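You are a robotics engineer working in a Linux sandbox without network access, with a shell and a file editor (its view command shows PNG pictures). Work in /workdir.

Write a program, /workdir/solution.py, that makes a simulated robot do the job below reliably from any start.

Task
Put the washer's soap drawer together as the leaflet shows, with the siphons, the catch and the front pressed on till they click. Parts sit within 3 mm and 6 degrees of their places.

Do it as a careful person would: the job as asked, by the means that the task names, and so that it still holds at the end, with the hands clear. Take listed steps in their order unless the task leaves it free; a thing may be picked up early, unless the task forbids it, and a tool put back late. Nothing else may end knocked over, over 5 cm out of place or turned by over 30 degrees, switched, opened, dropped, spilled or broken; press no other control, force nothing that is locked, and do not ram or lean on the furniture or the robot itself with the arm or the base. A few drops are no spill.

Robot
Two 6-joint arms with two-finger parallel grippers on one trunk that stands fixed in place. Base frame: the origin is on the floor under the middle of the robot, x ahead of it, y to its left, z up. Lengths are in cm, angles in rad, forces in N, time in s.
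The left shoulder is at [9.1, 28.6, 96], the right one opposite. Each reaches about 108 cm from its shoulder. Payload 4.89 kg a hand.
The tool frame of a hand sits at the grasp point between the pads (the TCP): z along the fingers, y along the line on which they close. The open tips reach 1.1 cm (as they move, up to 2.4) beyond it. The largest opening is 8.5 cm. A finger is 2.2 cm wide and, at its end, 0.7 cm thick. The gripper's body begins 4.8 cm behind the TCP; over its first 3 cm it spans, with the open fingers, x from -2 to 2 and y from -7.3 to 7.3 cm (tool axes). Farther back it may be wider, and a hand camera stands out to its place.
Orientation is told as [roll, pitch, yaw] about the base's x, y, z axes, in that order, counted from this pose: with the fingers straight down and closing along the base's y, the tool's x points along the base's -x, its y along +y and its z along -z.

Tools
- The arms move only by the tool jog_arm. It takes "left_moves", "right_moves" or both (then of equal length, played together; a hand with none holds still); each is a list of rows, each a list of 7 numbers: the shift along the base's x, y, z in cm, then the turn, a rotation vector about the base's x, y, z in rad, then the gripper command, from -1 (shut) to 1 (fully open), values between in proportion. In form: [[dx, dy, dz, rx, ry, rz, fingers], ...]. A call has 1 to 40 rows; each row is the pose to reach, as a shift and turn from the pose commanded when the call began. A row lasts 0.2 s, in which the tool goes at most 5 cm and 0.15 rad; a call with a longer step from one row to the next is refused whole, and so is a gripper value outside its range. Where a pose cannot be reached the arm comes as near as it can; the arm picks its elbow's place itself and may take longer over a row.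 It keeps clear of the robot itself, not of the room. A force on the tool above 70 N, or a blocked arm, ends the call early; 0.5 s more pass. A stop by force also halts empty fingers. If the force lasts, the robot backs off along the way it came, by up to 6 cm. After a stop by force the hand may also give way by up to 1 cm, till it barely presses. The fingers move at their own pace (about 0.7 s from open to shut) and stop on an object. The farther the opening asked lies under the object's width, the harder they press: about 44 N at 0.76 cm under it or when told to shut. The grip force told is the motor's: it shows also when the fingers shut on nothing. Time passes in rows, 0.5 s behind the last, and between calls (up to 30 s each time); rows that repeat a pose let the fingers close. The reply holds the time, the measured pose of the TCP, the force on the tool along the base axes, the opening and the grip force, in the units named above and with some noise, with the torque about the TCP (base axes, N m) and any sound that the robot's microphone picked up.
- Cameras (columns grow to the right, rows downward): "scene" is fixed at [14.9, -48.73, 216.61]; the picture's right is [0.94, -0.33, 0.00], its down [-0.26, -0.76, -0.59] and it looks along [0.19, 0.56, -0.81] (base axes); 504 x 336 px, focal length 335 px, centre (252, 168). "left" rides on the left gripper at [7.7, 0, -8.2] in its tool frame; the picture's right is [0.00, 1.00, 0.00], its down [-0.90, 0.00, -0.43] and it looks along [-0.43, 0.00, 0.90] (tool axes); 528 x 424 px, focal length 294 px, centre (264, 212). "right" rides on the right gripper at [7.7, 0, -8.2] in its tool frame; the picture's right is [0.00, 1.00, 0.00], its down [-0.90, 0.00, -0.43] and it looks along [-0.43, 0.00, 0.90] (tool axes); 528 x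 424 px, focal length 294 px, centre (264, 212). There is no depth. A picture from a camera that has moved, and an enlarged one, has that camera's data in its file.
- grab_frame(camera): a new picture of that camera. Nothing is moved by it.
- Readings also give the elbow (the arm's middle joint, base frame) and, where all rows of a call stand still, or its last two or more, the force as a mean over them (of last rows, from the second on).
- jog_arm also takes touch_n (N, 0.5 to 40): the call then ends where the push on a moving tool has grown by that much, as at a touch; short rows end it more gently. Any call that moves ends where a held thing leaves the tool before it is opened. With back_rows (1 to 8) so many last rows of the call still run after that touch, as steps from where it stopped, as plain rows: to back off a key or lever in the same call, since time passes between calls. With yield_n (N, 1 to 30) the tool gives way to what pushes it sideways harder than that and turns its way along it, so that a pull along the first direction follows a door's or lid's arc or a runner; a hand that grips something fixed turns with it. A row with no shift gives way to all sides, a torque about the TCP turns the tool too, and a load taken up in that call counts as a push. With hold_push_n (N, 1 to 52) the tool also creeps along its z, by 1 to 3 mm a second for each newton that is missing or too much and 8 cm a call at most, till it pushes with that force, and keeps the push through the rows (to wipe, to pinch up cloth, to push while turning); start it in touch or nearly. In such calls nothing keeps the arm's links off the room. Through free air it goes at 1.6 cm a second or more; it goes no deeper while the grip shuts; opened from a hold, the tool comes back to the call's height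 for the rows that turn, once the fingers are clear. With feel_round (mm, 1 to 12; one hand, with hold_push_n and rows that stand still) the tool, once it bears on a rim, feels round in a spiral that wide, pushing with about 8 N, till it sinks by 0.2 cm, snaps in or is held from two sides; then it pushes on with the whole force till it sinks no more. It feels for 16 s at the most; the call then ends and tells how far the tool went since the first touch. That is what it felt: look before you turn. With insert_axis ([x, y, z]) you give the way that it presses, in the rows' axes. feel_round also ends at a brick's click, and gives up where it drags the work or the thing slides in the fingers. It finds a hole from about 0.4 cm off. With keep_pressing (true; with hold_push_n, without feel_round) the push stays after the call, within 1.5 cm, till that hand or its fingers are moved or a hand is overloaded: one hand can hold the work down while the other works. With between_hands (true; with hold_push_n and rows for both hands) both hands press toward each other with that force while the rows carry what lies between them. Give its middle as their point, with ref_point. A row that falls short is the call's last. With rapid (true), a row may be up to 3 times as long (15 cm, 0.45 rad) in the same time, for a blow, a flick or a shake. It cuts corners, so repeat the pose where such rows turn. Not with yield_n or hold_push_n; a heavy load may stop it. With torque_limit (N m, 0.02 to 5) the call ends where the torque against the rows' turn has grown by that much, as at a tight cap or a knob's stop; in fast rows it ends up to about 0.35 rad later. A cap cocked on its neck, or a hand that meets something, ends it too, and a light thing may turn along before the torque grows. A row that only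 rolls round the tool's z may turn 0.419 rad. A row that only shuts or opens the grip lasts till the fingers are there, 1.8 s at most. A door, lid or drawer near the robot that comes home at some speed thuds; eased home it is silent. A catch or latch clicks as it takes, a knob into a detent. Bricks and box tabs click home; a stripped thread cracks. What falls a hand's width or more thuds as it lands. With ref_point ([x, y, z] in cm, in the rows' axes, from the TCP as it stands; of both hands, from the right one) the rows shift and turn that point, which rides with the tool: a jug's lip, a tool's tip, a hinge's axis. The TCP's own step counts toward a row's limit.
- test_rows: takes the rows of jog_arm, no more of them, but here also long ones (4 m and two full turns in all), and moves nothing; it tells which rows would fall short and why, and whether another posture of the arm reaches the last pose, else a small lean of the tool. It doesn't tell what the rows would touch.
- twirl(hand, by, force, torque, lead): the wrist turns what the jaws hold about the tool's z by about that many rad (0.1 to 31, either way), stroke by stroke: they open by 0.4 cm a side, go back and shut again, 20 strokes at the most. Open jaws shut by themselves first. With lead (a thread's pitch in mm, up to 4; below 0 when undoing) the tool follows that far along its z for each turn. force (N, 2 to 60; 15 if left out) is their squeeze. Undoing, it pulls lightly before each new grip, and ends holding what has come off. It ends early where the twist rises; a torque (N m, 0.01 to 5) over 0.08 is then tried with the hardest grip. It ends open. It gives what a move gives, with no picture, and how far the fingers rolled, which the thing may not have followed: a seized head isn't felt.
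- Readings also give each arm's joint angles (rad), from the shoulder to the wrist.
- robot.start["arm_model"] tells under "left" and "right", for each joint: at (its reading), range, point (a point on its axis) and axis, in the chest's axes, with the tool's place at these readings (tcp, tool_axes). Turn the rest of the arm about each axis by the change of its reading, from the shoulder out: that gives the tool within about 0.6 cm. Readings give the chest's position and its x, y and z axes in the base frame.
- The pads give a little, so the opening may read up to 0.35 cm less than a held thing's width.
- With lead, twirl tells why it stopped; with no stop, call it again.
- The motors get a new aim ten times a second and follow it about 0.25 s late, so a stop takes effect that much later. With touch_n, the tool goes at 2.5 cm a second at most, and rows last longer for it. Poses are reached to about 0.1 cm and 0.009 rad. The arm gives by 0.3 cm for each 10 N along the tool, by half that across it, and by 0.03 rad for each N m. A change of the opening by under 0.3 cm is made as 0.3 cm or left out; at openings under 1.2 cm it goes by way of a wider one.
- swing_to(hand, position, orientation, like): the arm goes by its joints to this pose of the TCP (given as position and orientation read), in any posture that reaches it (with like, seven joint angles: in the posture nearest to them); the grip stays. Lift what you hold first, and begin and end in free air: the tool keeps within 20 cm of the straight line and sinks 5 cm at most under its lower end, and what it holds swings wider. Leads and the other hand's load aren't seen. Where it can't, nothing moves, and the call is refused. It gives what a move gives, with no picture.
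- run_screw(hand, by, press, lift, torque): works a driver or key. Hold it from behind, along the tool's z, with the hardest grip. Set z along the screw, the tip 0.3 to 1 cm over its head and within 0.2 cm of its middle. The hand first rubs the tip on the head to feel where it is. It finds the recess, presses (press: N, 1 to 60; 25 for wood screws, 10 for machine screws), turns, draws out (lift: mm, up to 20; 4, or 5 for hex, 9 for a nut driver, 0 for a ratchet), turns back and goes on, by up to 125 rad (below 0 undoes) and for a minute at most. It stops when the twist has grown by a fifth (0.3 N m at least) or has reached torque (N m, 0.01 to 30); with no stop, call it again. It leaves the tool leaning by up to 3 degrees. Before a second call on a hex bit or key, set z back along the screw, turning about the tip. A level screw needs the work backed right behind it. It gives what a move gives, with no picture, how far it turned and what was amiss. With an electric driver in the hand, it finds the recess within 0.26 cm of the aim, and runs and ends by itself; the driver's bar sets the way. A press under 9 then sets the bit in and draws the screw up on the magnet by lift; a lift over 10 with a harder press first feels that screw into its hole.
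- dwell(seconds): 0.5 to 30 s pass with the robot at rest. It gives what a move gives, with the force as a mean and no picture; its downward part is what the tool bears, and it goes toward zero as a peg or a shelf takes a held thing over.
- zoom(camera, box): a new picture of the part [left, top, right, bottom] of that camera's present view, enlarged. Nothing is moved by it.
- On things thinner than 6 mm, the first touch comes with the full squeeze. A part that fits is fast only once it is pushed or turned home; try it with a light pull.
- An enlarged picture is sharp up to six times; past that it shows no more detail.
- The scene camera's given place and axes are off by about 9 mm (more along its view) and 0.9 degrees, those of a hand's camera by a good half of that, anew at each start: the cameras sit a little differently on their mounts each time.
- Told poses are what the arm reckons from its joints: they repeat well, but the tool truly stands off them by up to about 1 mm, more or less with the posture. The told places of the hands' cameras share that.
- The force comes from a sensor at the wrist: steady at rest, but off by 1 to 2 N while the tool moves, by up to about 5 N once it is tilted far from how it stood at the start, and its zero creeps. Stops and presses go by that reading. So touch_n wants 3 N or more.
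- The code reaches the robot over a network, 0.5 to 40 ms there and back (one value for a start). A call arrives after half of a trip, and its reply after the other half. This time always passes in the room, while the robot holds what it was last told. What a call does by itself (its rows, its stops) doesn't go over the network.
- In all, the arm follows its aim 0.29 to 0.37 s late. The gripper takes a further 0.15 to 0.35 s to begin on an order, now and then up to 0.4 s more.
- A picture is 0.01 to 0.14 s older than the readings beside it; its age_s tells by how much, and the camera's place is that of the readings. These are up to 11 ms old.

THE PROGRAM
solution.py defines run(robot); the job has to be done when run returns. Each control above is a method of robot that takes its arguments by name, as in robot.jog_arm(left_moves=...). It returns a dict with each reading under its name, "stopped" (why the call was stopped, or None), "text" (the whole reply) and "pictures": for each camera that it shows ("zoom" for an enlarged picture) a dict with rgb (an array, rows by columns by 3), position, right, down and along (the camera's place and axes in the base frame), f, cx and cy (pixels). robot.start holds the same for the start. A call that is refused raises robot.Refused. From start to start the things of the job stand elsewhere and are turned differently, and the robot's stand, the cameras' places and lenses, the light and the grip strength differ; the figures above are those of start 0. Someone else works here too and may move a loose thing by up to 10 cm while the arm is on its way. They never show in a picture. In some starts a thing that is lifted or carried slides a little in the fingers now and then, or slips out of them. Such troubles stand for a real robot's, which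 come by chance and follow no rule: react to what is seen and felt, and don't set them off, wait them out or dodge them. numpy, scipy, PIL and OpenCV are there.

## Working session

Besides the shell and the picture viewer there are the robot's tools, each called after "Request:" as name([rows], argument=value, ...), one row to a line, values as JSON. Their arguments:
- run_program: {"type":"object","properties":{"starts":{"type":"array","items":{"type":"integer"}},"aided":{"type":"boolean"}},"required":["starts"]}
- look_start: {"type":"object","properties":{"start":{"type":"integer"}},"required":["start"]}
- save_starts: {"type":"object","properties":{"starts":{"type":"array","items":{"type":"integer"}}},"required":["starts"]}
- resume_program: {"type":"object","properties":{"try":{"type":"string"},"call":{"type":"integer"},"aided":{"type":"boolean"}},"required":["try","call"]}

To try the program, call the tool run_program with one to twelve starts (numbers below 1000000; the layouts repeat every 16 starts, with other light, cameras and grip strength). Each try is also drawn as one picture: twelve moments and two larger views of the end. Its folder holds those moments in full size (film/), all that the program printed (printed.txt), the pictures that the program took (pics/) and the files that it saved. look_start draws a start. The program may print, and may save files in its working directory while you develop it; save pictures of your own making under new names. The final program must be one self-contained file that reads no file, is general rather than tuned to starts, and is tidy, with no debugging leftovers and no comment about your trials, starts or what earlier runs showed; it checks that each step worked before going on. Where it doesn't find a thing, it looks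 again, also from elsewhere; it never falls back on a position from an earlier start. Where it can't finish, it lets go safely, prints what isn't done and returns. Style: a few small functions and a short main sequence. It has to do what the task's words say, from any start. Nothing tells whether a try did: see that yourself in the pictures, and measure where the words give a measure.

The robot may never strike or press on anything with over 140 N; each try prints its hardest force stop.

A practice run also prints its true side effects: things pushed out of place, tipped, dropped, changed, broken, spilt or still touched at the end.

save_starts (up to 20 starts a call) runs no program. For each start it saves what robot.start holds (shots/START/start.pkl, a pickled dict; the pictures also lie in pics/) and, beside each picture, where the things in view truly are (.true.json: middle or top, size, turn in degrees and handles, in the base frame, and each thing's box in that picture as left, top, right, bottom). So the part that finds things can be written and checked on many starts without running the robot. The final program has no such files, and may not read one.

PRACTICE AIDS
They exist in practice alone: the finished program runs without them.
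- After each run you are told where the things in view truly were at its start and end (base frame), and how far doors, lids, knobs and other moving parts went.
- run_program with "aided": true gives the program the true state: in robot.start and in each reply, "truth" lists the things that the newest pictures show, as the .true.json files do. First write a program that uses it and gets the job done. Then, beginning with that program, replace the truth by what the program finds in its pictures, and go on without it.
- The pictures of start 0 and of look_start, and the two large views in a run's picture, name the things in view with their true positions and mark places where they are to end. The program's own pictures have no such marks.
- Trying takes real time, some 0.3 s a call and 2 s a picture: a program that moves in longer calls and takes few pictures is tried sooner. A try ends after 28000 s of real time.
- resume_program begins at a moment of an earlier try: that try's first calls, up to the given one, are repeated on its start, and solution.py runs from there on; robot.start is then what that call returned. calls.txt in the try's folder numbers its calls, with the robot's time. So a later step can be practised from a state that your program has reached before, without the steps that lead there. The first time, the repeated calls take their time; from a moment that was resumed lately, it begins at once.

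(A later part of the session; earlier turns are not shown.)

View /workdir/runs/016_start16/film.png

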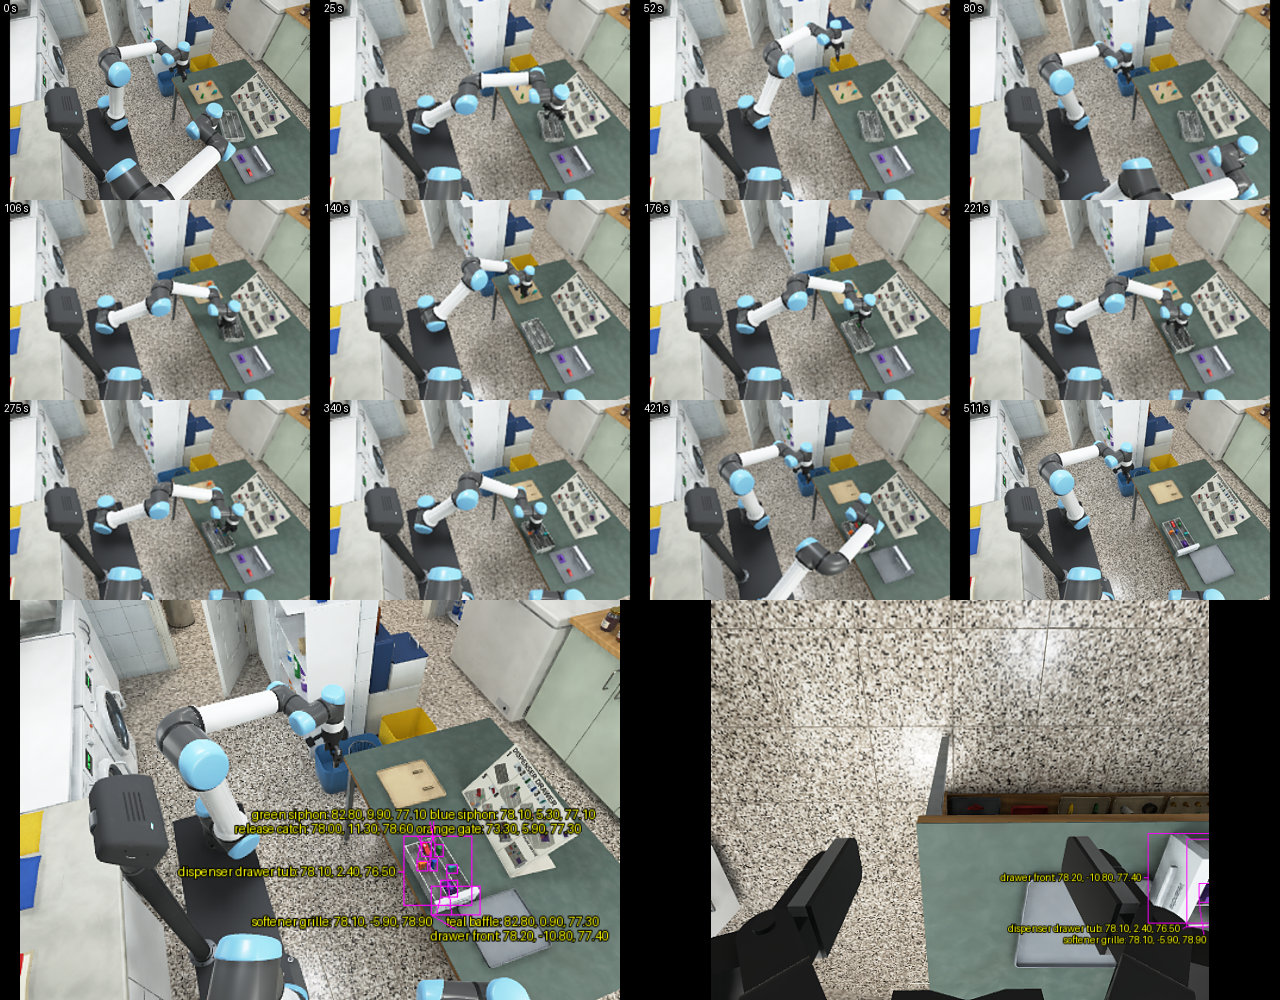

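```bash
cd /workdir && ls dev && wc -l dev/[a-g]_*.py && cat dev/build.sh && cat dev/a_geom.py dev/b_things.py
```

```text
a_geom.py
b_things.py
base.py
build.sh
c_vision.py
cal005.pkl
cheat.py
d_hand.py
e_bench.py
f_plan.py
fitdims.py
g_steps.py
hook.py
look.py
m1.py
m2.py
m3.py
m4.py
m5.py
m6.py
m7.py
meas.py
mont.py
quick.py
rect.py
sol.py
sum.py
t1.py
t2.py
t3.py
t4.py
t5.py
t6.py
t7.py
t8.py
t9.py
tr.py
u1.py
u2.py
util.py
  152 dev/a_geom.py
  127 dev/b_things.py
  185 dev/c_vision.py
  145 dev/d_hand.py
  157 dev/e_bench.py
   94 dev/f_plan.py
  203 dev/g_steps.py
 1063 total
#!/bin/bash
# usage: build.sh [dev]  -> solution.py ; dev appends debug hooks
cd /workdir
cat dev/[a-h]_*.py > dev/sol.py
cp dev/sol.py solution.py
for h in "$@"; do cat dev/$h.py >> solution.py; done
"""Puts a washer's soap drawer together as its leaflet shows.

Every thing is known by its shape and colour. The hand cameras find it, and the edges of
its shape are fitted to enlarged pictures: on the table, in the fingers and in the tub.
Lengths are in cm, angles in rad; a pose is a 4 x 4 matrix.
"""
import re
from collections import namedtuple
from dataclasses import dataclass
from functools import lru_cache
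from itertools import product

import cv2
import numpy as np
from numpy.linalg import inv, norm
from scipy.spatial import ConvexHull
from scipy.spatial.transform import Rotation

X, Y, Z = np.eye(3)


class Trouble(Exception):
    """A step did not work; the text says why."""


# ---------------------------------------------------------------- poses and shapes

def pose(position=(0, 0, 0), turn=(0, 0, 0)):
    """A pose from a position and a rotation vector or matrix."""
    result = np.eye(4)
    result[:3, 3] = position
    result[:3, :3] = turn if np.ndim(turn) == 2 else Rotation.from_rotvec(turn).as_matrix()
    return result


def place(frame, points):
    return np.asarray(points, float) @ frame[:3, :3].T + frame[:3, 3]


def raised(frame, height):
    return pose(height * Z) @ frame


def spun(frame, count):
    """A pose, turned about its own z in so many equal steps."""
    return frame @ np.array([pose(turn=2 * np.pi * k / count * Z) for k in range(count)])


def turn_of(frame):
    return Rotation.from_matrix(frame[:3, :3]).as_rotvec()


def wrap(angle):
    return (angle + np.pi) % (2 * np.pi) - np.pi


def unit(vectors):
    return vectors / np.maximum(norm(vectors, axis=-1, keepdims=True), 1e-9)


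def dot(a, b):
    return (a * b).sum(-1)


def gap(a, b):
    """Distance and angle between two poses."""
    return norm(a[:3, 3] - b[:3, 3]), norm(turn_of(inv(a) @ b))


def box(xs, ys, zs, rounding=0.0):
    spans = [(min(s) + rounding, max(s) - rounding) for s in (xs, ys, zs)]
    return np.array(list(product(*spans))), rounding


def prism(outline, axis, ends, rounding=0.0):
    """A convex outline, drawn out along an axis (0 for x, 1 for y), and thickened by `rounding`."""
    corners = [np.insert(np.array(p, float), axis, e) for p in outline for e in ends]
    return np.array(corners), rounding


def lathe(profile, x=0.0, y=0.0):
    ring = np.exp(2j * np.pi * np.arange(32) / 32)
    return np.array([(x + r * p.real, y + r * p.imag, z) for r, z in profile for p in ring]), 0.0


class Shape:
    """A union of convex blocks, each given as its corners and the radius of its edges."""

    def __init__(self, blocks, spacing=0.12):
        self.corners = np.vstack([c + r * np.sign(c - c.mean(0)) for c, r in blocks])
        self.middle = (self.corners.min(0) + self.corners.max(0)) / 2
        self.radius = norm(self.corners - self.middle, axis=1).max()
        self.faces, samples = [], []
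        for corners, rounding in blocks:
            hull = ConvexHull(corners)
            faces = hull.equations
            self.faces.append(np.unique(faces.round(5), axis=0) - [0, 0, 0, 0.7 * rounding])
            for (i, k), j in np.ndenumerate(hull.neighbors):
                if j > i and faces[i, :3] @ faces[j, :3] < 0.9999:
                    a, b = corners[np.delete(hull.simplices[i], k)]
                    count = max(1, int(norm(b - a) / spacing))
                    rest = np.r_[unit(b - a), faces[i, :3], faces[j, :3], rounding]
                    samples += [np.r_[a + (b - a) * (n + 0.5) / count, rest] for n in range(count)]
        self.samples = np.array(samples)

    def resting(self, up, yaw, spot):
        """The pose in which the shape lies on a spot, with its direction `up` on top."""
        where = pose(turn=yaw * Z) @ pose(turn=Rotation.align_vectors(Z, up)[0].as_matrix())
        where[:3, 3] = spot - place(where, self.middle)
        return raised(where, spot[2] - place(where, self.corners)[:, 2].min())

    def meets(self, other, frame, margin):
        """Whether another shape, at a pose in this one's frame, comes within a margin of it."""
        if norm(place(frame, other.middle) - self.middle) > self.radius + other.radius:
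            return False
        return (self.holds(place(frame, other.samples[:, :3]), margin).any()
                or other.holds(place(inv(frame), self.samples[:, :3]), margin).any())

    def holds(self, points, margin=0.0):
        """Which points lie inside the shape, or within a margin of it."""
        return np.any([(points @ f[:, :3].T + f[:, 3] < margin).all(1) for f in self.faces], 0)

    def hides(self, eye, points, beyond=1.0, margin=0.0):
        """Which lines of sight, drawn out to `beyond` times their length, meet the shape."""
        hidden = np.zeros(len(points), bool)
        for f in self.faces:
            slope = f[:, :3] @ (points - eye).T + 1e-12
            at = (margin - f[:, :3] @ eye - f[:, 3])[:, None] / slope
            enter = np.where(slope < 0, at, 0).max(0)
            hidden |= enter < np.where(slope > 0, at, beyond).min(0).clip(max=beyond)
        return hidden

    def edges(self, eye, up, outline_only, stride=1):
        """The edge points that an eye sees, the way across each edge (off the shape, or off
        its upper face) and whether that way leaves a face that looks up."""
        point, along, one, other, rounding = np.split(self.samples[::stride], [3, 6, 9, 12], axis=1)
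        swap = (one @ up < other @ up)[:, None]
        upper, lower = np.where(swap, other, one), np.where(swap, one, other)
        sees_upper, sees_lower = dot(upper, point - eye) < 0, dot(lower, point - eye) < 0
        contour = (sees_upper != sees_lower)[:, None]
        across = unit(np.cross(along, point - eye))
        across *= np.sign(dot(across, np.where(contour, upper, -upper) + lower))[:, None]
        outward = np.where(contour, across, unit(upper + lower))
        point = point + outward * rounding
        keep = contour[:, 0].copy()
        if not outline_only:
            keep |= sees_upper & sees_lower & (dot(upper, lower) < 0.8)
            for way in (upper - lower, lower - upper):   # where two blocks join there is no edge
                keep[keep] = ~self.holds((point + 0.1 * way)[keep], 0.0)
        beyond = 4.0 if outline_only else 1.0
        keep[keep] = ~self.hides(eye, (point + 0.03 * outward)[keep], beyond)
        return point[keep], across[keep], (sees_upper & (upper @ up > 0.8))[keep]


# ---------------------------------------------------------------- the things of the job

def both(block, axis=1):
    """A block and its mirror image."""
    return [block, (block[0] * (1 - 2 * np.eye(3)[axis]), block[1])]


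def tub_shape():
    """Origin under the middle of the rim, x toward the end that takes the front."""
    blocks = [box((-12, 12), (-7.35, 7.35), (0, 0.4)),
              lathe([(0.6, 0.4), (0.6, 3.5), (0.46, 3.65)], -7, 4.8),
              lathe([(0.45, 0.4), (0.45, 3.5), (0.31, 3.65)], -2.5, 0),
              box((-11, -8.4), (-1.4, 1.4), (0.4, 3.7)),
              box((-10.3, -9.1), (-0.4, 0.4), (3.7, 4.95)),
              box((12.39, 12.79), (-4.5, 4.5), (0, 3.96))]
    blocks += both(box((11.7, 12), (-7.35, 7.35), (0, RIM), 0.05), axis=0)
    for y in (2.4, 7.2):
        blocks += both(box((-12, 12), (y - 0.15, y + 0.15), (0, RIM), 0.05))
    return Shape(blocks, spacing=0.3)


class FingerMarks:
    """The lines on the wide-open fingertips along which a lighter area meets the black."""
    middle = np.zeros(3)
    LINES = [((1.1, 4.41, -2.4), (1.1, 4.41, 0.3), -Y), ((1.1, 4.925, -2.4), (1.1, 4.925, 0.1), Y),
             ((-1.1, 4.26, -2.2), (-1.1, 4.26, 0.3), X), ((-0.4, 4.26, 1.12), (0.4, 4.26, 1.12), -Z),
             ((1.1, 4.5, -2.62), (1.1, 4.85, -2.62), -Z)]

    def edges(self, eye, up, outline_only):
        points, across = [], []
        for (a, b, darker), side in product(np.array(self.LINES), ([1, 1, 1], [1, -1, 1])):
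            line = np.linspace(a, b, 12) * side
            normal = unit(np.cross((b - a) * side, line - eye))
            points += list(line)
            across += list(normal * np.sign(normal @ (darker * side))[:, None])
        return np.array(points), np.array(across), np.ones(len(points), bool)


RIM = 4.9
PLATE = Shape([box((-0.15, 0.15), (-2.19, 2.19), (0, 4.4)),
               box((-0.6, 0.6), (-1.4, 1.4), (4.2, 5.8), 0.16)])
GRILLE = Shape([box((-2.95, 2.95), (-2.19, 2.19), (0, 0.4)),
                box((-1.4, 1.4), (-0.6, 0.6), (0.2, 2.6), 0.16)])
CATCH = Shape([box((-2.43, -0.13), (-0.95, 0.95), (0, 1.6)),
               prism([(-0.2, 0.08), (2.35, 0.08), (2.35, 0.62), (-0.2, 1.32)], 1, (-0.87, 0.87), 0.08)])
FRONT = Shape([box((-0.7, 0.6), (-8.5, 8.5), (0, 6.8), 0.05),
               box((-1.55, -0.6), (-8.5, 8.5), (4.95, 6.8), 0.05),
               *both(box((-1.55, -0.6), (3.55, 8.5), (0, 6.8), 0.05)),
               box((0, 1.57), (-4.5, 4.5), (2.65, 3.65))], spacing=0.2)
LEAFLET = Shape([prism([(13, 0), (60, 0), (60, 28), (28, 28)], 1, (-26, 26))], spacing=1.0)

# Where the pads may close on a thing: a point, the line through it along which they close,
# the width there, and how far the fingertips should reach past the point.
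Pinch = namedtuple("Pinch", "point axis width bite")


@dataclass(eq=False)
class Thing:
    name: str
    shape: Shape
    colour: tuple = None     # hue, its tolerance (degrees), least saturation; None if white
    spins: int = 1           # in how many turns about its z it is the same
    pinches: tuple = ()
    rests: tuple = ()        # the ways up in which it can be set down, in groups, the best first
    seat: np.ndarray = None  # its pose in the tub
    entry: float = 0.0       # how far above the seat it first meets the tub
    top: tuple = None        # where it is pressed
    clicks: bool = False


def siphon(name, tube, colour, x, y):
    shape = Shape([lathe([(tube, 0.3), (tube, 5.2), (tube - 0.2, 5.4)]),
                   lathe([(tube + 0.4, 0), (tube + 0.4, 0.15), (tube, 0.4)])])
    return Thing(name, shape, colour, 32, [Pinch((0, 0, 4), Y, 2 * tube, 1.2)],
                 [[Z], [(1, 0, -0.08)]], pose((x, y, 0.4)), 3.25, (0, 0, 5.4), True)


def plate(name, colour, x, y):
    return Thing(name, PLATE, colour, 2, [Pinch((0, 0, 5.3), Y, 2.8, 0.6)],
                 [[(1, 0, 0.1)]], pose((x, y, 0.4)), 4.5, (0, 0, 5.8))


FINGERS = Thing("fingers", FingerMarks())
TUB = Thing("tub", tub_shape(), pinches=[
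    *(Pinch((x, y, 4.2), Y, 0.3, 0.9) for x, y in product((3, -8, 8), (-7.2, 7.2))),
    *(Pinch((-11.85, y, 4.2), X, 0.3, 0.9) for y in (-4.8, 4.8))])
PARTS = [
    siphon("green siphon", 0.95, (125, 22, 0.27), -7, 4.8),
    siphon("blue siphon", 0.8, (222, 14, 0.3), -2.5, 0),
    plate("teal baffle", (177, 18, 0.35), 2, 4.8),
    plate("orange gate", (25, 13, 0.5), -3, -4.8),
    Thing("grille", GRILLE, (264, 25, 0.12), 2,
          [Pinch((0, 0, 1.8), Y, 1.2, 0.9), Pinch((0, 0, 1.8), X, 2.8, 0.6),
           Pinch((0, 0, 0.2), X, 5.9, 0.6), Pinch((0, 0, 0.2), Y, 4.38, 0.6)],
          [[Z], [(0, 0.4, 1), (0.4, 0, 1)], [(0, 0.81, -0.59), (0.82, 0, -0.58)], [-Z]],
          pose((8.7, 0, 3.5)), 1.4, (0, 0, 2.6)),
    Thing("catch", CATCH, (352, 23, 0.08), 1,
          [Pinch((-1.28, 0, 1.2), Y, 1.9, 0.6), Pinch((0, 0, 0.5), X, 4.86, 0.6)],
          [[Z], [Y, -Y], [-Z, (-0.26, 0, -0.97), X]],
          pose((-8.42, 0, 3.7)), 1.35, (-1.28, 0, 1.6), True),
    Thing("front", FRONT, None, 1,
          [Pinch((-0.48, -0.8, 6.1), X, 2.15, 0.9),
           *(Pinch((-0.48, y, z), X, 2.15, 0.6) for y, z in product((-7, 7), (1.4, 5.4))),
           *(Pinch((-0.48, y, 3.4), Z, 6.8, 0.6) for y in (-6.5, 6.5))],
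          [[Z], [Y, -Y], [X, (-0.94, 0, 0.33), (-0.95, 0, -0.29), -Z]],
          pose((13.62, 0, 0)), RIM, (-0.48, 0, 6.8), True),
]


def tip_depth(width):
    """How far the fingertips reach beyond the TCP at an opening."""
    return np.sqrt(5.75 ** 2 - (width / 2 - 0.55) ** 2) - 3.3


@lru_cache(maxsize=None)
def gripper_shape(width, whole=False):
    """Pads, fingers and linkage in the tool frame; the whole has palm, wrist and camera too."""
    y, z = width / 2, tip_depth(width)
    finger = [(y + 0.7, z - 0.5), (y + 1.2, z - 1.1), (y + 1.6, z - 3.8), (y + 0.1, z - 3.8)]
    links = [(y + 0.1, z - 3.9), (y + 1.8, z - 3.6), (y + 3.1, z - 5.3), (6.5, -9), (0.6, -8)]
    blocks = (both(box((-1.1, 1.1), (y, y + 0.75), (z - 3.75, z)))
              + both(prism(finger, 0, (-0.9, 0.9))) + both(prism(links, 0, (-1.9, 1.9))))
    body = [box((-3.8, 3.8), (-4.3, 4.3), (-18, -7.6)), box((-6, 6), (-6, 6), (-30, -18)),
            box((5, 10.3), (-2.5, 2.5), (-11, -7))]
    return Shape(blocks + body * whole, spacing=0.5)
```

```bash
cd /workdir && cat dev/c_vision.py dev/d_hand.py
```

```text
# ---------------------------------------------------------------- seeing

CELL = 0.3


class View:
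    """A picture, the pose of its camera, and the shapes known to stand in its way."""

    def __init__(self, picture, camera, blockers=()):
        self.rgb = cv2.GaussianBlur(picture["rgb"].astype(np.float32), (0, 0), 0.6)
        self.hsv = cv2.cvtColor(self.rgb, cv2.COLOR_RGB2HSV)
        self.camera, self.eye, self.blockers = camera, camera[:3, 3], list(blockers)
        self.f, self.centre = picture["f"], np.array([picture["cx"], picture["cy"]]) - 0.5
        self.size = np.array(self.rgb.shape[1::-1])

    def pixels(self, points):
        seen = place(inv(self.camera), points)
        return self.f * seen[..., :2] / np.maximum(seen[..., 2:], 0.1) + self.centre

    def point_at(self, pixel, height):
        ray = np.insert((pixel - self.centre) / self.f, 2, 1, axis=-1) @ self.camera[:3, :3].T
        return self.eye + ray * (height - self.eye[2]) / np.minimum(ray[..., 2:], -1e-3)

    def read(self, image, points):
        """An image's values at a 2-D array of points; NaN outside the picture."""
        return cv2.remap(image, self.pixels(points).astype(np.float32), None, cv2.INTER_LINEAR,
                         borderValue=(np.nan,) * 4)

    def shows(self, points, beyond=1.0):
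        """Which points lie in the picture with no known shape before them (or `beyond` them)."""
        pixels = self.pixels(points)
        shown = ((pixels > 5) & (pixels < self.size - 5)).all(1)
        for shape, frame in self.blockers:
            back = inv(frame)
            shown[shown] = ~shape.hides(place(back, self.eye), place(back, points[shown]),
                                        beyond, 0.1)
        return shown


def likeness(hsv, colour):
    """How well pixels match a part's colour, from 0 to 1."""
    hue, tolerance, saturation = colour
    off = abs((hsv[..., 0] - hue + 180) % 360 - 180)
    return (((tolerance - off) / 6 + 0.5).clip(0, 1) * (hsv[..., 2] > 20)
            * ((hsv[..., 1] - saturation) / 0.2).clip(0, 1))


def trace(view, points, across, falling, colour, reach):
    """Seeks the edge across each point. Gives its distance and its weight, 0 if none is seen.

    A coloured part's edge must lead out of its colour, a `falling` one into the darker."""
    step = np.maximum(norm(points - view.eye, axis=1) / view.f, reach / 12)
    count = int(np.clip(reach / step.mean(), 3, 12))
    ticks = np.arange(-count - 4, count + 5)
    rgb = view.read(view.rgb, points[:, None] + (step[:, None] * across)[:, None] * ticks[:, None])
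    change = rgb[:, 2:-4] - rgb[:, 4:-2]
    if colour:
        inside = likeness(cv2.cvtColor(np.nan_to_num(rgb), cv2.COLOR_RGB2HSV), colour)
        strength, gate = norm(change, axis=2), (1.5 * (inside[:, :-6] - inside[:, 6:])).clip(0, 1)
    else:
        strength, gate = np.where(falling[:, None], change.mean(2), abs(change.mean(2))), 1.0
    strength, gate = np.nan_to_num([strength.clip(0), gate * np.ones_like(strength)])
    before, here, after = strength[:, :-2], strength[:, 1:-1], strength[:, 2:]
    merit = np.sqrt(here) * gate[:, 1:-1] * (here >= before) * (here > after)
    best = np.arange(len(points)), (merit * np.exp(-(ticks[4:-4] / count) ** 2)).argmax(1)
    shift = (after - before)[best] / np.maximum(2 * (2 * here - before - after)[best], 1e-6)
    weight = ((merit[best] ** 2 - 3) / 12).clip(0, 1)
    return (ticks[4:-4][best[1]] + shift.clip(-1, 1)) * step, weight


def refine(thing, guess, views, doubt, reaches=(0.6, 0.4, 0.25, 0.15, 0.1)):
    """Fits a thing's edges to the views, near a guess that is good to `doubt` (shifts and turns
    about the thing's own axes). Gives the pose and the share of its edges that were seen."""
    middle, change, where = thing.shape.middle, np.zeros(6), guess
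    for reach in reaches:
        rows, misses, weights, slack = [], [], [], []
        for view in views:
            points, across, falling = thing.shape.edges(
                place(inv(where), view.eye), where[2, :3], bool(thing.colour))
            shown = view.shows(place(where, points))
            if shown.sum() < 12:
                continue
            points, across = points[shown], across[shown]
            miss, weight = trace(view, place(where, points), across @ where[:3, :3].T,
                                 falling[shown], thing.colour, reach)
            rows += list(np.c_[across, np.cross(points - middle, across)])
            misses, weights = np.r_[misses, miss], np.r_[weights, weight]
            slack = np.r_[slack, 0.02 + norm(place(where, points) - view.eye, axis=1) / view.f / 2]
        if not rows:
            return guess, 0.0
        rows, step, prior = np.array(rows), np.zeros(6), np.diag(1 / np.square(doubt))
        for scale in reach * np.array([1, 0.6, 0.4, 0.25, 0.15, 0.15]):
            trust = weights / (1 + ((misses - rows @ step) / scale) ** 2) ** 2
            trust *= 30 / len(rows) / (0.1 * reach) ** 2
            step = np.linalg.solve(rows.T * trust @ rows + prior,
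                                   rows.T * trust @ misses - prior @ change)
        change += step
        where = guess @ pose(middle + change[:3], change[3:]) @ pose(-middle)
    return where, np.mean((weights > 0.3) & (abs(misses - rows @ step) < slack))


def grid(ticks):
    """A level square of points."""
    return np.stack(np.meshgrid(ticks, ticks, 0, indexing="ij"), -1)[:, :, 0]


def slope_maps(view, thing, centre, half):
    """Lays a view flat round a centre. Tells for 16 directions where the thing may end that way."""
    image = 100 * likeness(view.hsv, thing.colour) if thing.colour else view.rgb.mean(2)
    ticks = np.arange(-2 * half, 2 * half + 1) * CELL / 2
    points = centre + grid(ticks)
    flat = view.read(image.astype(np.float32), points)
    flat[~view.shows(points.reshape(-1, 3), 1 if thing.colour else 4).reshape(flat.shape)] = np.nan
    flat = cv2.GaussianBlur(flat, (0, 0), 0.8)
    along_x, along_y = np.nan_to_num(np.gradient(flat))
    maps = []
    for angle in np.arange(16) * np.pi / 8:
        fall = -along_x * np.cos(angle) - along_y * np.sin(angle)
        aside = abs(along_x * np.sin(angle) - along_y * np.cos(angle))
        near = cv2.dilate(((fall - 1.5 * aside) / 8).clip(0, 1).astype(np.float32), np.ones((3, 3)))
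        maps.append(cv2.GaussianBlur(near, (0, 0), 1.2)[::2, ::2])
    return [maps[k] - (maps[k - 4] + maps[k - 12]) / 2 for k in range(16)]


def guesses(thing, view, ups, floor, count):
    """The poses in which a thing, lying on the floor with one of `ups` on top, matches best."""
    shape, found, levels = thing.shape, [], {}
    spot = view.point_at(view.size / 2, floor + 3)
    rim = int(1.6 * shape.radius / CELL)
    half = int(norm(spot - view.eye) * view.size[0] / view.f / 2 / CELL)
    for up, yaw in product(ups, np.arange(0, 2 * np.pi, 0.6 / shape.radius)):
        where = shape.resting(up, yaw, np.r_[spot[:2], floor])
        points, across, falling = shape.edges(place(inv(where), view.eye), where[2, :3],
                                              bool(thing.colour), 2 if thing.colour else 3)
        keep = np.flatnonzero(falling | bool(thing.colour) | (not falling.any()))
        keep = keep[::len(keep) // 80 + 1]
        points, beside = place(where, points[keep]), place(where, (points + 0.1 * across)[keep])
        level = floor + round(2 * (np.median(points[:, 2]) - floor)) / 2
        if level not in levels:
            levels[level] = slope_maps(view, thing, np.r_[spot[:2], level], half + rim)
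        points, beside = [view.point_at(view.pixels(p), level) for p in (points, beside)]
        ways = np.rint(np.arctan2(*(beside - points).T[1::-1]) * 8 / np.pi).astype(int)
        cells = (np.rint((points - spot)[:, :2] / CELL).astype(int) + rim).clip(0, 2 * rim)
        score = sum(levels[level][way][i:i + 2 * half + 1, j:j + 2 * half + 1]
                    for way, (i, j) in zip(ways, cells)) / len(ways)
        where[:2, 3] += (np.array(np.unravel_index(score.argmax(), score.shape)) - half) * CELL
        found.append((score.max(), where))
    best = []
    for _, where in sorted(found, key=lambda entry: -entry[0]):
        if len(best) < count and all(gap(where, b)[0] > 3 or gap(where, b)[1] > 0.4 for b in best):
            best.append(where)
    return best


def blobs(thing, view, height):
    """The middles of the patches that have a part's colour and size, the largest first."""
    mask = (likeness(view.hsv, thing.colour) > 0.5).astype(np.uint8)
    _, _, stats, middles = cv2.connectedComponentsWithStats(mask)
    spots = view.point_at(middles[1:], height)
    areas = stats[1:, cv2.CC_STAT_AREA] * (norm(spots - view.eye, axis=1) / view.f) ** 2
    return [spots[k] for k in np.argsort(-areas) if 0.7 < areas[k] < 60]


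class Room:
    """How far the points of the table are from anything that does not look like bare table."""
    HALF, STEP = 50, 0.5

    def __init__(self, view, tub, ignore_tub):
        self.points = tub[:3, 3] + grid(np.arange(-self.HALF, self.HALF, self.STEP))
        red, green, blue = np.log(view.read(cv2.medianBlur(view.rgb, 5), self.points) + 1).T
        tint = np.array([green - (red + blue) / 2, (red - blue) / 3, green / 12]).T
        covered = TUB.shape.hides(place(inv(tub), view.eye),
                                  place(inv(tub), self.points.reshape(-1, 3)), margin=1.0)
        covered = covered.reshape(red.shape)
        beside_tub = (cv2.dilate(covered.astype(np.uint8), np.ones((17, 17))) > 0) & ~covered
        bare = norm(tint - np.nanmedian(tint[beside_tub], 0), axis=2) < 0.075
        bare = cv2.medianBlur(np.where(covered, ignore_tub, bare).astype(np.uint8), 5)
        self.clearance = cv2.distanceTransform(bare, cv2.DIST_L2, 5) * self.STEP

    def under(self, shape, where):
        """The least clearance under a shape."""
        cells = np.rint((place(where, shape.samples[:, :3]) - self.points[0, 0]) / self.STEP)
        return self.clearance[tuple(cells[:, :2].astype(int).clip(0, len(self.points) - 1).T)].min()


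# ---------------------------------------------------------------- the arms

DOWN = np.diag([-1.0, 1.0, -1.0])   # the tool's axes at zero roll, pitch and yaw
OPEN = 8.52


def tool_pose(position, angles):
    return pose(position, Rotation.from_euler("xyz", angles).as_matrix() @ DOWN)


def camera_pose(picture):
    axes = np.transpose([picture[key] for key in ("right", "down", "along")])
    return pose(picture["position"], Rotation.from_matrix(axes).as_matrix())


def backed(tool, distance):
    return tool @ pose(-distance * Z)


class Hand:
    """An arm with its gripper and camera. `load` is the thing held, `grip` its pose in the tool."""

    def __init__(self, robot, side, sounds):
        start = robot.start
        self.robot, self.side, self.lens = robot, side, start["pictures"][side]
        self.base = np.add(start["chest position"], start["arm_model"][side]["point"][0])
        self.opening, self.load, self.grip, self.sounds = OPEN, None, None, sounds
        self.note(start)
        self.mount = self.told_mount = inv(self.tool) @ camera_pose(self.lens)

    def note(self, reply):
        self.tool = tool_pose(reply[self.side + "_position"], reply[self.side + "_orientation"])
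        self.width = reply[self.side + "_grip_width"]
        self.sounds += re.findall("snap|pop", str(reply.get("heard")))

    def picture(self, points=None):
        """A new picture; if points are given, enlarged so that it just holds them."""
        if points is None:
            picture = self.robot.grab_frame(camera=self.side)["pictures"][self.side]
        else:
            view = View(self.lens, self.tool @ self.mount)
            pixels = view.pixels(points).clip(0, view.size)
            half = view.size * np.clip((np.ptp(pixels, axis=0) / view.size).max(), 1 / 6, 0.99) / 2
            middle = ((pixels.min(0) + pixels.max(0)) / 2).clip(half, view.size - half)
            part = np.r_[middle - half, middle + half].tolist()
            picture = self.robot.zoom(camera=self.side, box=part)["pictures"]["zoom"]
        self.tool = camera_pose(picture) @ inv(self.told_mount)
        return picture

    def calibrate(self):
        """Finds from its wide-open fingers how the camera truly sits. Tells whether that worked."""
        views = [View(self.picture(), self.mount)]
        fits = [refine(FINGERS, pose(shift), views, [1] * 3 + [0.02] * 3, (0.4, 0.3, 0.2, 0.1))
                for shift in product((-0.9, -0.3, 0.3, 0.9), repeat=3)]
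        where, support = refine(FINGERS, max(fits, key=lambda fit: fit[1])[0], views,
                                [1] * 3 + [0.02] * 3, (0.15, 0.1, 0.06, 0.04, 0.03))
        if support > 0.85:
            self.mount = inv(where) @ self.mount
        return support > 0.85

    def bearing(self, tools):
        offset = tools[..., :3, 3] - self.base
        return np.arctan2(offset[..., 1], offset[..., 0])

    def spare(self, tools):
        """How much farther the arm could stretch at these poses."""
        wrist = tools[..., :3, 3] - 24.2 * tools[..., :3, 2] - self.base
        return 82.6 - norm(wrist - 10 * unit(wrist * (X + Y)), axis=-1)

    def nearer(self, tool):
        """A pose in free air, drawn toward the robot till it is in reach."""
        while self.spare(tool) < 0.8:
            tool = pose(0.3 * unit((self.base - tool[:3, 3]) * (X + Y))) @ tool
        return tool

    def strain(self, tools, most_lean):
        """How awkward these poses are for the arm; infinite for those that it should not take."""
        lean, spare = np.arccos(-tools[..., 2, 2].clip(-1, 1)), self.spare(tools)
        twist = abs(wrap(np.arctan2(-tools[..., 0, 1], tools[..., 1, 1]) - self.bearing(tools)))
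        able = (lean < most_lean) & (abs(tools[..., 2, 1]) < 0.45) & (twist < 2.7) & (spare > 0.3)
        return np.where(able, lean + 2 * lean ** 2 + 0.1 * twist ** 2 + (1.8 - spare).clip(0), np.inf)

    def path(self, start, goal, step=np.inf, turn=0.13):
        """Poses from one to another, turning the way round that the wrist allows."""
        ends = []
        for tool in (start, goal):
            roll, pitch, yaw = Rotation.from_matrix(tool[:3, :3] @ DOWN).as_euler("xyz")
            ends.append([*tool[:3, 3], roll, pitch,
                         self.bearing(tool) + wrap(yaw - self.bearing(tool))])
        count = int(max(gap(start, goal)[0] / step, norm(np.diff(ends, axis=0)[0, 3:]) / turn)) + 1
        return [tool_pose(v[:3], v[3:]) for v in np.linspace(*ends, count + 1)[1:]]

    def rows(self, tools):
        fingers = min(2 * self.opening / OPEN - 1, 1)
        return {self.side + "_moves": [
            np.r_[t[:3, 3] - self.tool[:3, 3], turn_of(t @ inv(self.tool)), fingers].tolist()
            for t in tools]}

    def reaches(self, *tools):
        """Whether the arm can go from here through these poses."""
        way = [t for a, b in zip((self.tool, *tools), tools) for t in self.path(a, b, turn=0.8)]
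        return "fall short" not in self.robot.test_rows(**self.rows(way))["text"]

    def jog(self, tools, **options):
        """Plays poses as rows. Tells whether they ended early, as `options` may ask for."""
        reply = self.robot.jog_arm(**self.rows(tools), **options)
        self.note(reply)
        if self.load in PARTS and self.width < 0.6:
            name, self.load = self.load.name, None
            raise Trouble(f"the {name} slipped out of the fingers")
        if "out of reach" in reply["text"] and gap(self.tool, tools[-1])[0] > 0.5:
            raise Trouble(f"the {self.side} arm does not reach")
        if reply["stopped"] and not options:
            raise Trouble(reply["stopped"])
        return bool(reply["stopped"])

    def move(self, goal, step=3.0, **options):
        """Goes straight to a pose and comes to rest. Tells whether it touched on the way."""
        for _ in range(4):
            tools = self.path(self.tool, goal, step, 0.1) + [goal]
            touched = self.jog(tools[:28], **options)
            if touched or len(tools) <= 28:
                return touched
        raise Trouble(f"the {self.side} arm does not get there")

    def settle(self, goal, point=(0, 0, 0)):
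        """Goes to a pose nearby, minding most where a point of the tool's frame comes to lie."""
        self.move(goal, 0.8)
        for _ in range(6):
            miss = place(goal, point) - place(self.tool, point)
            if norm(miss[:2]) > 0.04:
                self.jog([pose(miss) @ self.tool] * 2)

    def fingers(self, opening):
        if abs(opening - self.opening) > 0.05:
            self.opening = opening
            self.jog([self.tool] * 2)

    def release(self):
        """Opens just enough to let go, and draws back."""
        self.load = None
        self.fingers(self.width + SLACK)
        self.move(self.nearer(backed(self.tool, 4)), 1.0)
```

```bash
cd /workdir && cat dev/e_bench.py dev/f_plan.py
```

```text
# ---------------------------------------------------------------- finding things

LOOKOUTS = [(78, -30), (78, 30), (78, 1), (60, 20), (60, -20), (92, 40), (92, -40),
            (68, 55), (68, -55)]
TABLE_HEIGHT = 74.0   # roughly; it is measured once the tub is found
LOOSE, STANDING = [1, 1, 0.5, 0.15, 0.15, 0.15], [1, 1, 0.3, 0.004, 0.004, 0.1]
FINE = (0.6, 0.4, 0.25, 0.15, 0.1, 0.06)
ALL_WAYS = [up for up in product((-1, 0, 1), repeat=3) if any(up)]


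class Bench:
    """The two hands, and what is known of the table and the things on it."""

    def __init__(self, robot):
        self.where, self.done, self.sounds = {}, [], []
        self.hands = [Hand(robot, side, self.sounds) for side in ("left", "right")]
        self.leaflet, self.daring = None, 0.0

    @property
    def table(self):
        return self.where[TUB][2, 3] if TUB in self.where else TABLE_HEIGHT

    @property
    def clicked(self):
        return self.sounds[-1:] == ["snap"]

    def things(self):
        """The poses of all known things, loose, fitted or held."""
        return {**self.where, **{part: self.where[TUB] @ part.seat for part in self.done},
                **{hand.load: hand.tool @ hand.grip for hand in self.hands if hand.load}}

    def middle(self, thing):
        return place(self.where[thing], thing.shape.middle)

    def hand_for(self, spot):
        return self.hands[int(spot[1] < 0)]

    def use(self, spot):
        """The hand on the side of a spot. The other one makes way."""
        hand = self.hand_for(spot)
        self.park(self.hands[1 - self.hands.index(hand)])
        return hand

    def park(self, hand):
        self.travel(hand, tool_pose((52, 1.1 * hand.base[1], self.table + 30), (0, 0, 0)))

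    def travel(self, hand, goal):
        """Takes a hand and its load up, over all that stands on the table, and down to a pose."""
        points = gripper_shape(0, True).corners
        if hand.load:
            points = np.vstack([points, place(hand.grip, hand.load.shape.corners)])
        hang = max(-(points @ t[2, :3]).min() for t in [hand.tool] + hand.path(hand.tool, goal))
        tops = [place(where, thing.shape.corners)[:, 2].max()
                for thing, where in self.things().items() if thing is not hand.load]
        height = max(tops, default=self.table) + 1.2 + hang
        way = [hand.nearer(raised(t, max(height - t[2, 3], 0))) for t in (hand.tool, goal)]
        for tool, step in zip(way + [goal], (1.5, 3.0, 1.5)):
            if not np.allclose(hand.tool, tool, atol=0.2) or gap(hand.tool, tool)[1] > 0.02:
                hand.move(tool, step)

    def look_at(self, spot, swing=0.0):
        """Turns a hand's camera on a spot, from high above and clear of the fingers."""
        hand = self.use(spot)
        tool = tool_pose((0, 0, 0), (0, -0.2, swing))
        tool[:3, 3] = np.r_[spot[:2], self.table + 2] - place(tool @ hand.mount, (0, -4, 43))
        self.travel(hand, hand.nearer(tool))
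        hand.fingers(OPEN)
        return hand

    def view(self, hand, thing, points=None):
        """A hand's view of a thing, in which all else that is known counts as in the way."""
        picture = hand.picture(points)
        blockers = [(other.shape, where) for other, where in self.things().items()
                    if other is not thing]
        blockers.append((gripper_shape(round(hand.width, 1)), hand.tool))
        return View(picture, hand.tool @ hand.mount, blockers)

    def close_up(self, hand, thing, margin=0.8):
        corners = place(self.things()[thing], thing.shape.corners)
        return self.view(hand, thing, np.vstack([corners + d for d in cube(margin)]))

    def on_table(self, spot):
        """Whether a loose thing could lie at a spot."""
        return 35 < spot[0] < 112 and abs(spot[1]) < 75 and not (
            self.leaflet is not None and LEAFLET.holds([spot] - self.leaflet[:3, 3])[0])


def cube(half):
    return box(*[(-half, half)] * 3)[0]


def ways_up(thing):
    return [Z] + [up for group in thing.rests for up in group if up is not Z]


def suspects(bench, thing, view):
    """The spots in a wide view at which a thing may be."""
    if thing.colour:
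        spots = blobs(thing, view, bench.table + 2)
    else:
        fits = [refine(thing, guess, [view], LOOSE)
                for guess in guesses(thing, view, ways_up(thing), bench.table + 0.2, 8)]
        spots = [place(where, thing.shape.middle)
                 for where, support in sorted(fits, key=lambda fit: -fit[1]) if support > 0.3]
    spots = [spot for spot in spots if bench.on_table(spot)]
    return [s for k, s in enumerate(spots) if all(norm(s - t) > 4 for t in spots[:k])][:3]


def examine(bench, thing, spot):
    """Looks at a spot from two sides. If the thing is there, notes its pose and says so."""
    views, starts = [], [bench.where[thing]] if thing in bench.where else []
    for swing in (-0.45, 0.45):
        hand = bench.look_at(spot, swing)
        views.append(bench.view(hand, thing, spot + cube(0.7 * thing.shape.radius + 1.5)))
    for ups in (ways_up(thing), ALL_WAYS):
        for view in views:
            starts += guesses(thing, view, ups, bench.table + 0.2, 5)
        where, support = max((refine(thing, start, views, LOOSE) for start in starts),
                             key=lambda fit: fit[1])
        if support > 0.65 or support < 0.3 or thing is TUB:
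            break
    if where[2, 2] > 0.997:
        level = pose(place(where, thing.shape.middle), np.cross(where[:3, 2], Z))
        where, support = refine(thing, level @ pose(-level[:3, 3]) @ where, views, STANDING)
    if support > 0.5:
        bench.where[thing] = where
    return support > 0.5


def find(bench, thing, near):
    """Looks for a thing near a spot, and then from one lookout after the other."""
    for lookout in [near] + LOOKOUTS:
        view = bench.view(bench.look_at(lookout), thing)
        if any(examine(bench, thing, spot) for spot in suspects(bench, thing, view)):
            return
    raise Trouble(f"the {thing.name} is nowhere to be seen")


def track(bench, hand, thing, views):
    """Adds a close view of a thing at rest to `views`, and fits the thing to them all."""
    views.append(bench.close_up(hand, thing))
    doubt = STANDING if bench.where[thing][2, 2] > 0.999 else LOOSE
    if refine(thing, bench.where[thing], views[-1:], doubt)[1] < 0.35:
        raise Trouble(f"the {thing.name} is not where it was")
    bench.where[thing] = refine(thing, bench.where[thing], views, doubt, FINE)[0]


def track_load(bench, hand, axis):
    """Measures anew how the load sits in the fingers, which close along an axis of it."""
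    view, across = bench.close_up(hand, hand.load), 1 - axis
    doubt = np.r_[0.01 + 0.1 * across, 0.003 + 0.03 * axis]
    where, support = refine(hand.load, hand.tool @ hand.grip, [view], doubt, FINE)
    if support < 0.3:
        raise Trouble(f"the {hand.load.name} has shifted in the fingers")
    hand.grip = inv(hand.tool) @ where


# ---------------------------------------------------------------- choosing a grasp

SLACK = 0.8   # how much wider than their load the fingers open to let go
Grasp = namedtuple("Grasp", "tool pinch cost")   # tool: the tool's pose in the thing's frame
Plan = namedtuple("Plan", "grasp start opening goal")


@lru_cache(maxsize=None)
def grasps(thing):
    """All ways to pinch a thing, from all round and with a deep or a shallow bite."""
    found = []
    for rank, pinch in enumerate(thing.pinches):
        for sign, k, bite, aside in product((1, -1), range(32), np.arange(pinch.bite, 0, -0.3),
                                            (0, 0.7, -0.7)):
            along = pose(turn=k * np.pi / 16 * pinch.axis)[:3, :3] @ (X if pinch.axis[2] else -Z)
            axes = np.c_[np.cross(sign * pinch.axis, along), sign * pinch.axis, along]
            tool = pose(pinch.point, axes) @ pose((aside, 0, bite - tip_depth(pinch.width)))
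            found.append(Grasp(tool, pinch, 0.3 * rank + 1.5 * (pinch.bite - bite) + abs(aside)))
    return found


def is_clear(bench, thing, where, grasp, opening):
    """Whether the gripper has room round a thing, both open and closed on it."""
    tool, bottom = where @ grasp.tool, place(where, thing.shape.corners)[:, 2].min()
    floor = min(bottom, bench.table + 0.45)
    others = [(other.shape, at) for other, at in bench.things().items() if other is not thing]
    for width in (grasp.pinch.width + 0.1, opening):
        gripper = gripper_shape(round(width, 1), True)
        needed = floor + np.where(gripper.corners[:, 2] > -1, 0.1, 0.3 - 0.2 * gripper.corners[:, 2])
        if (place(tool, gripper.corners)[:, 2] < needed).any():
            return False
        if any(gripper.meets(shape, inv(tool) @ at, 0.0)
               for shape, at in [(thing.shape, where), (LEAFLET, bench.leaflet)] + others):
            return False
    return True


def plan_move(bench, hand, thing, goals, costs, most_lean):
    """The easiest grasp with which a hand can bring a thing to one of the goals, or None."""
    starts, options = spun(bench.where[thing], thing.spins), []
    for grasp in grasps(thing):
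        picks = hand.strain(starts @ grasp.tool, most_lean)
        if picks.min() < np.inf:
            puts = hand.strain(goals @ grasp.tool, most_lean) + costs
            cost = grasp.cost + picks.min() + puts.min() + bench.daring * np.random.rand()
            options += [(cost, grasp, picks, puts)] * int(cost < np.inf)
    for _, grasp, picks, puts in sorted(options, key=lambda option: option[0]):
        width = grasp.pinch.width
        start, opening = next(((start, opening) for opening in (min(width + 2.6, OPEN), width + SLACK)
                               for start in easiest(starts, picks)
                               if is_clear(bench, thing, start, grasp, opening)), (None, 0))
        goal = next((goal for goal in easiest(goals, puts)
                     if opening and is_clear(bench, thing, goal, grasp, width + SLACK)), None)
        if goal is not None and hand.reaches(start @ grasp.tool, goal @ grasp.tool):
            return Plan(grasp, start, opening, goal)
    return None


def easiest(poses, costs):
    return [poses[k] for k in np.argsort(costs)[:12] if costs[k] < np.inf]


def survey_room(bench, ignore_tub):
    hand = bench.look_at(bench.middle(TUB) - 6 * X)
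    return Room(bench.view(hand, TUB), bench.where[TUB], ignore_tub)


def plan_fitting(bench, hand, part):
    """A way to put a part straight into the tub. One that cannot stand may be held aslant."""
    seats = bench.where[TUB] @ spun(part.seat, part.spins)
    turns = np.array([gap(seat, bench.where[part])[1] for seat in seats]) * (part.spins == 2)
    if part.rests[0][0] is Z:
        return plan_move(bench, hand, part, seats, 0.3 * turns, 0.45)
    return plan_move(bench, hand, part, np.r_[seats, raised(seats, 1.2)],
                     np.r_[0.3 * turns, 2 + 0.3 * turns], 1.02)


def plan_righting(bench, part):
    """A way to set a part down on bare table, as much nearer to upright as one grasp allows."""
    room = survey_room(bench, False)
    hand = bench.use(bench.middle(part))
    reach = norm((room.points - hand.base)[..., :2], axis=2)
    merit = (room.clearance.clip(max=part.shape.radius + 3) - 0.3 * (abs(reach - 66) - 10).clip(0)
             - 0.05 * norm(room.points - bench.middle(part), axis=2))
    spot = room.points[np.unravel_index(merit.argmax(), merit.shape)]
    goals, costs = [], []
    for rank, group in enumerate(part.rests):
        for up, k in product(group, range(16)):
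            for goal in spun(part.shape.resting(up, k * np.pi / 8, spot), min(part.spins, 2)):
                goals.append(goal)
                costs.append(10 * rank + 4 * (2.5 - room.under(part.shape, goal)).clip(0))
    return plan_move(bench, hand, part, np.array(goals), np.array(costs), 1.02)
```

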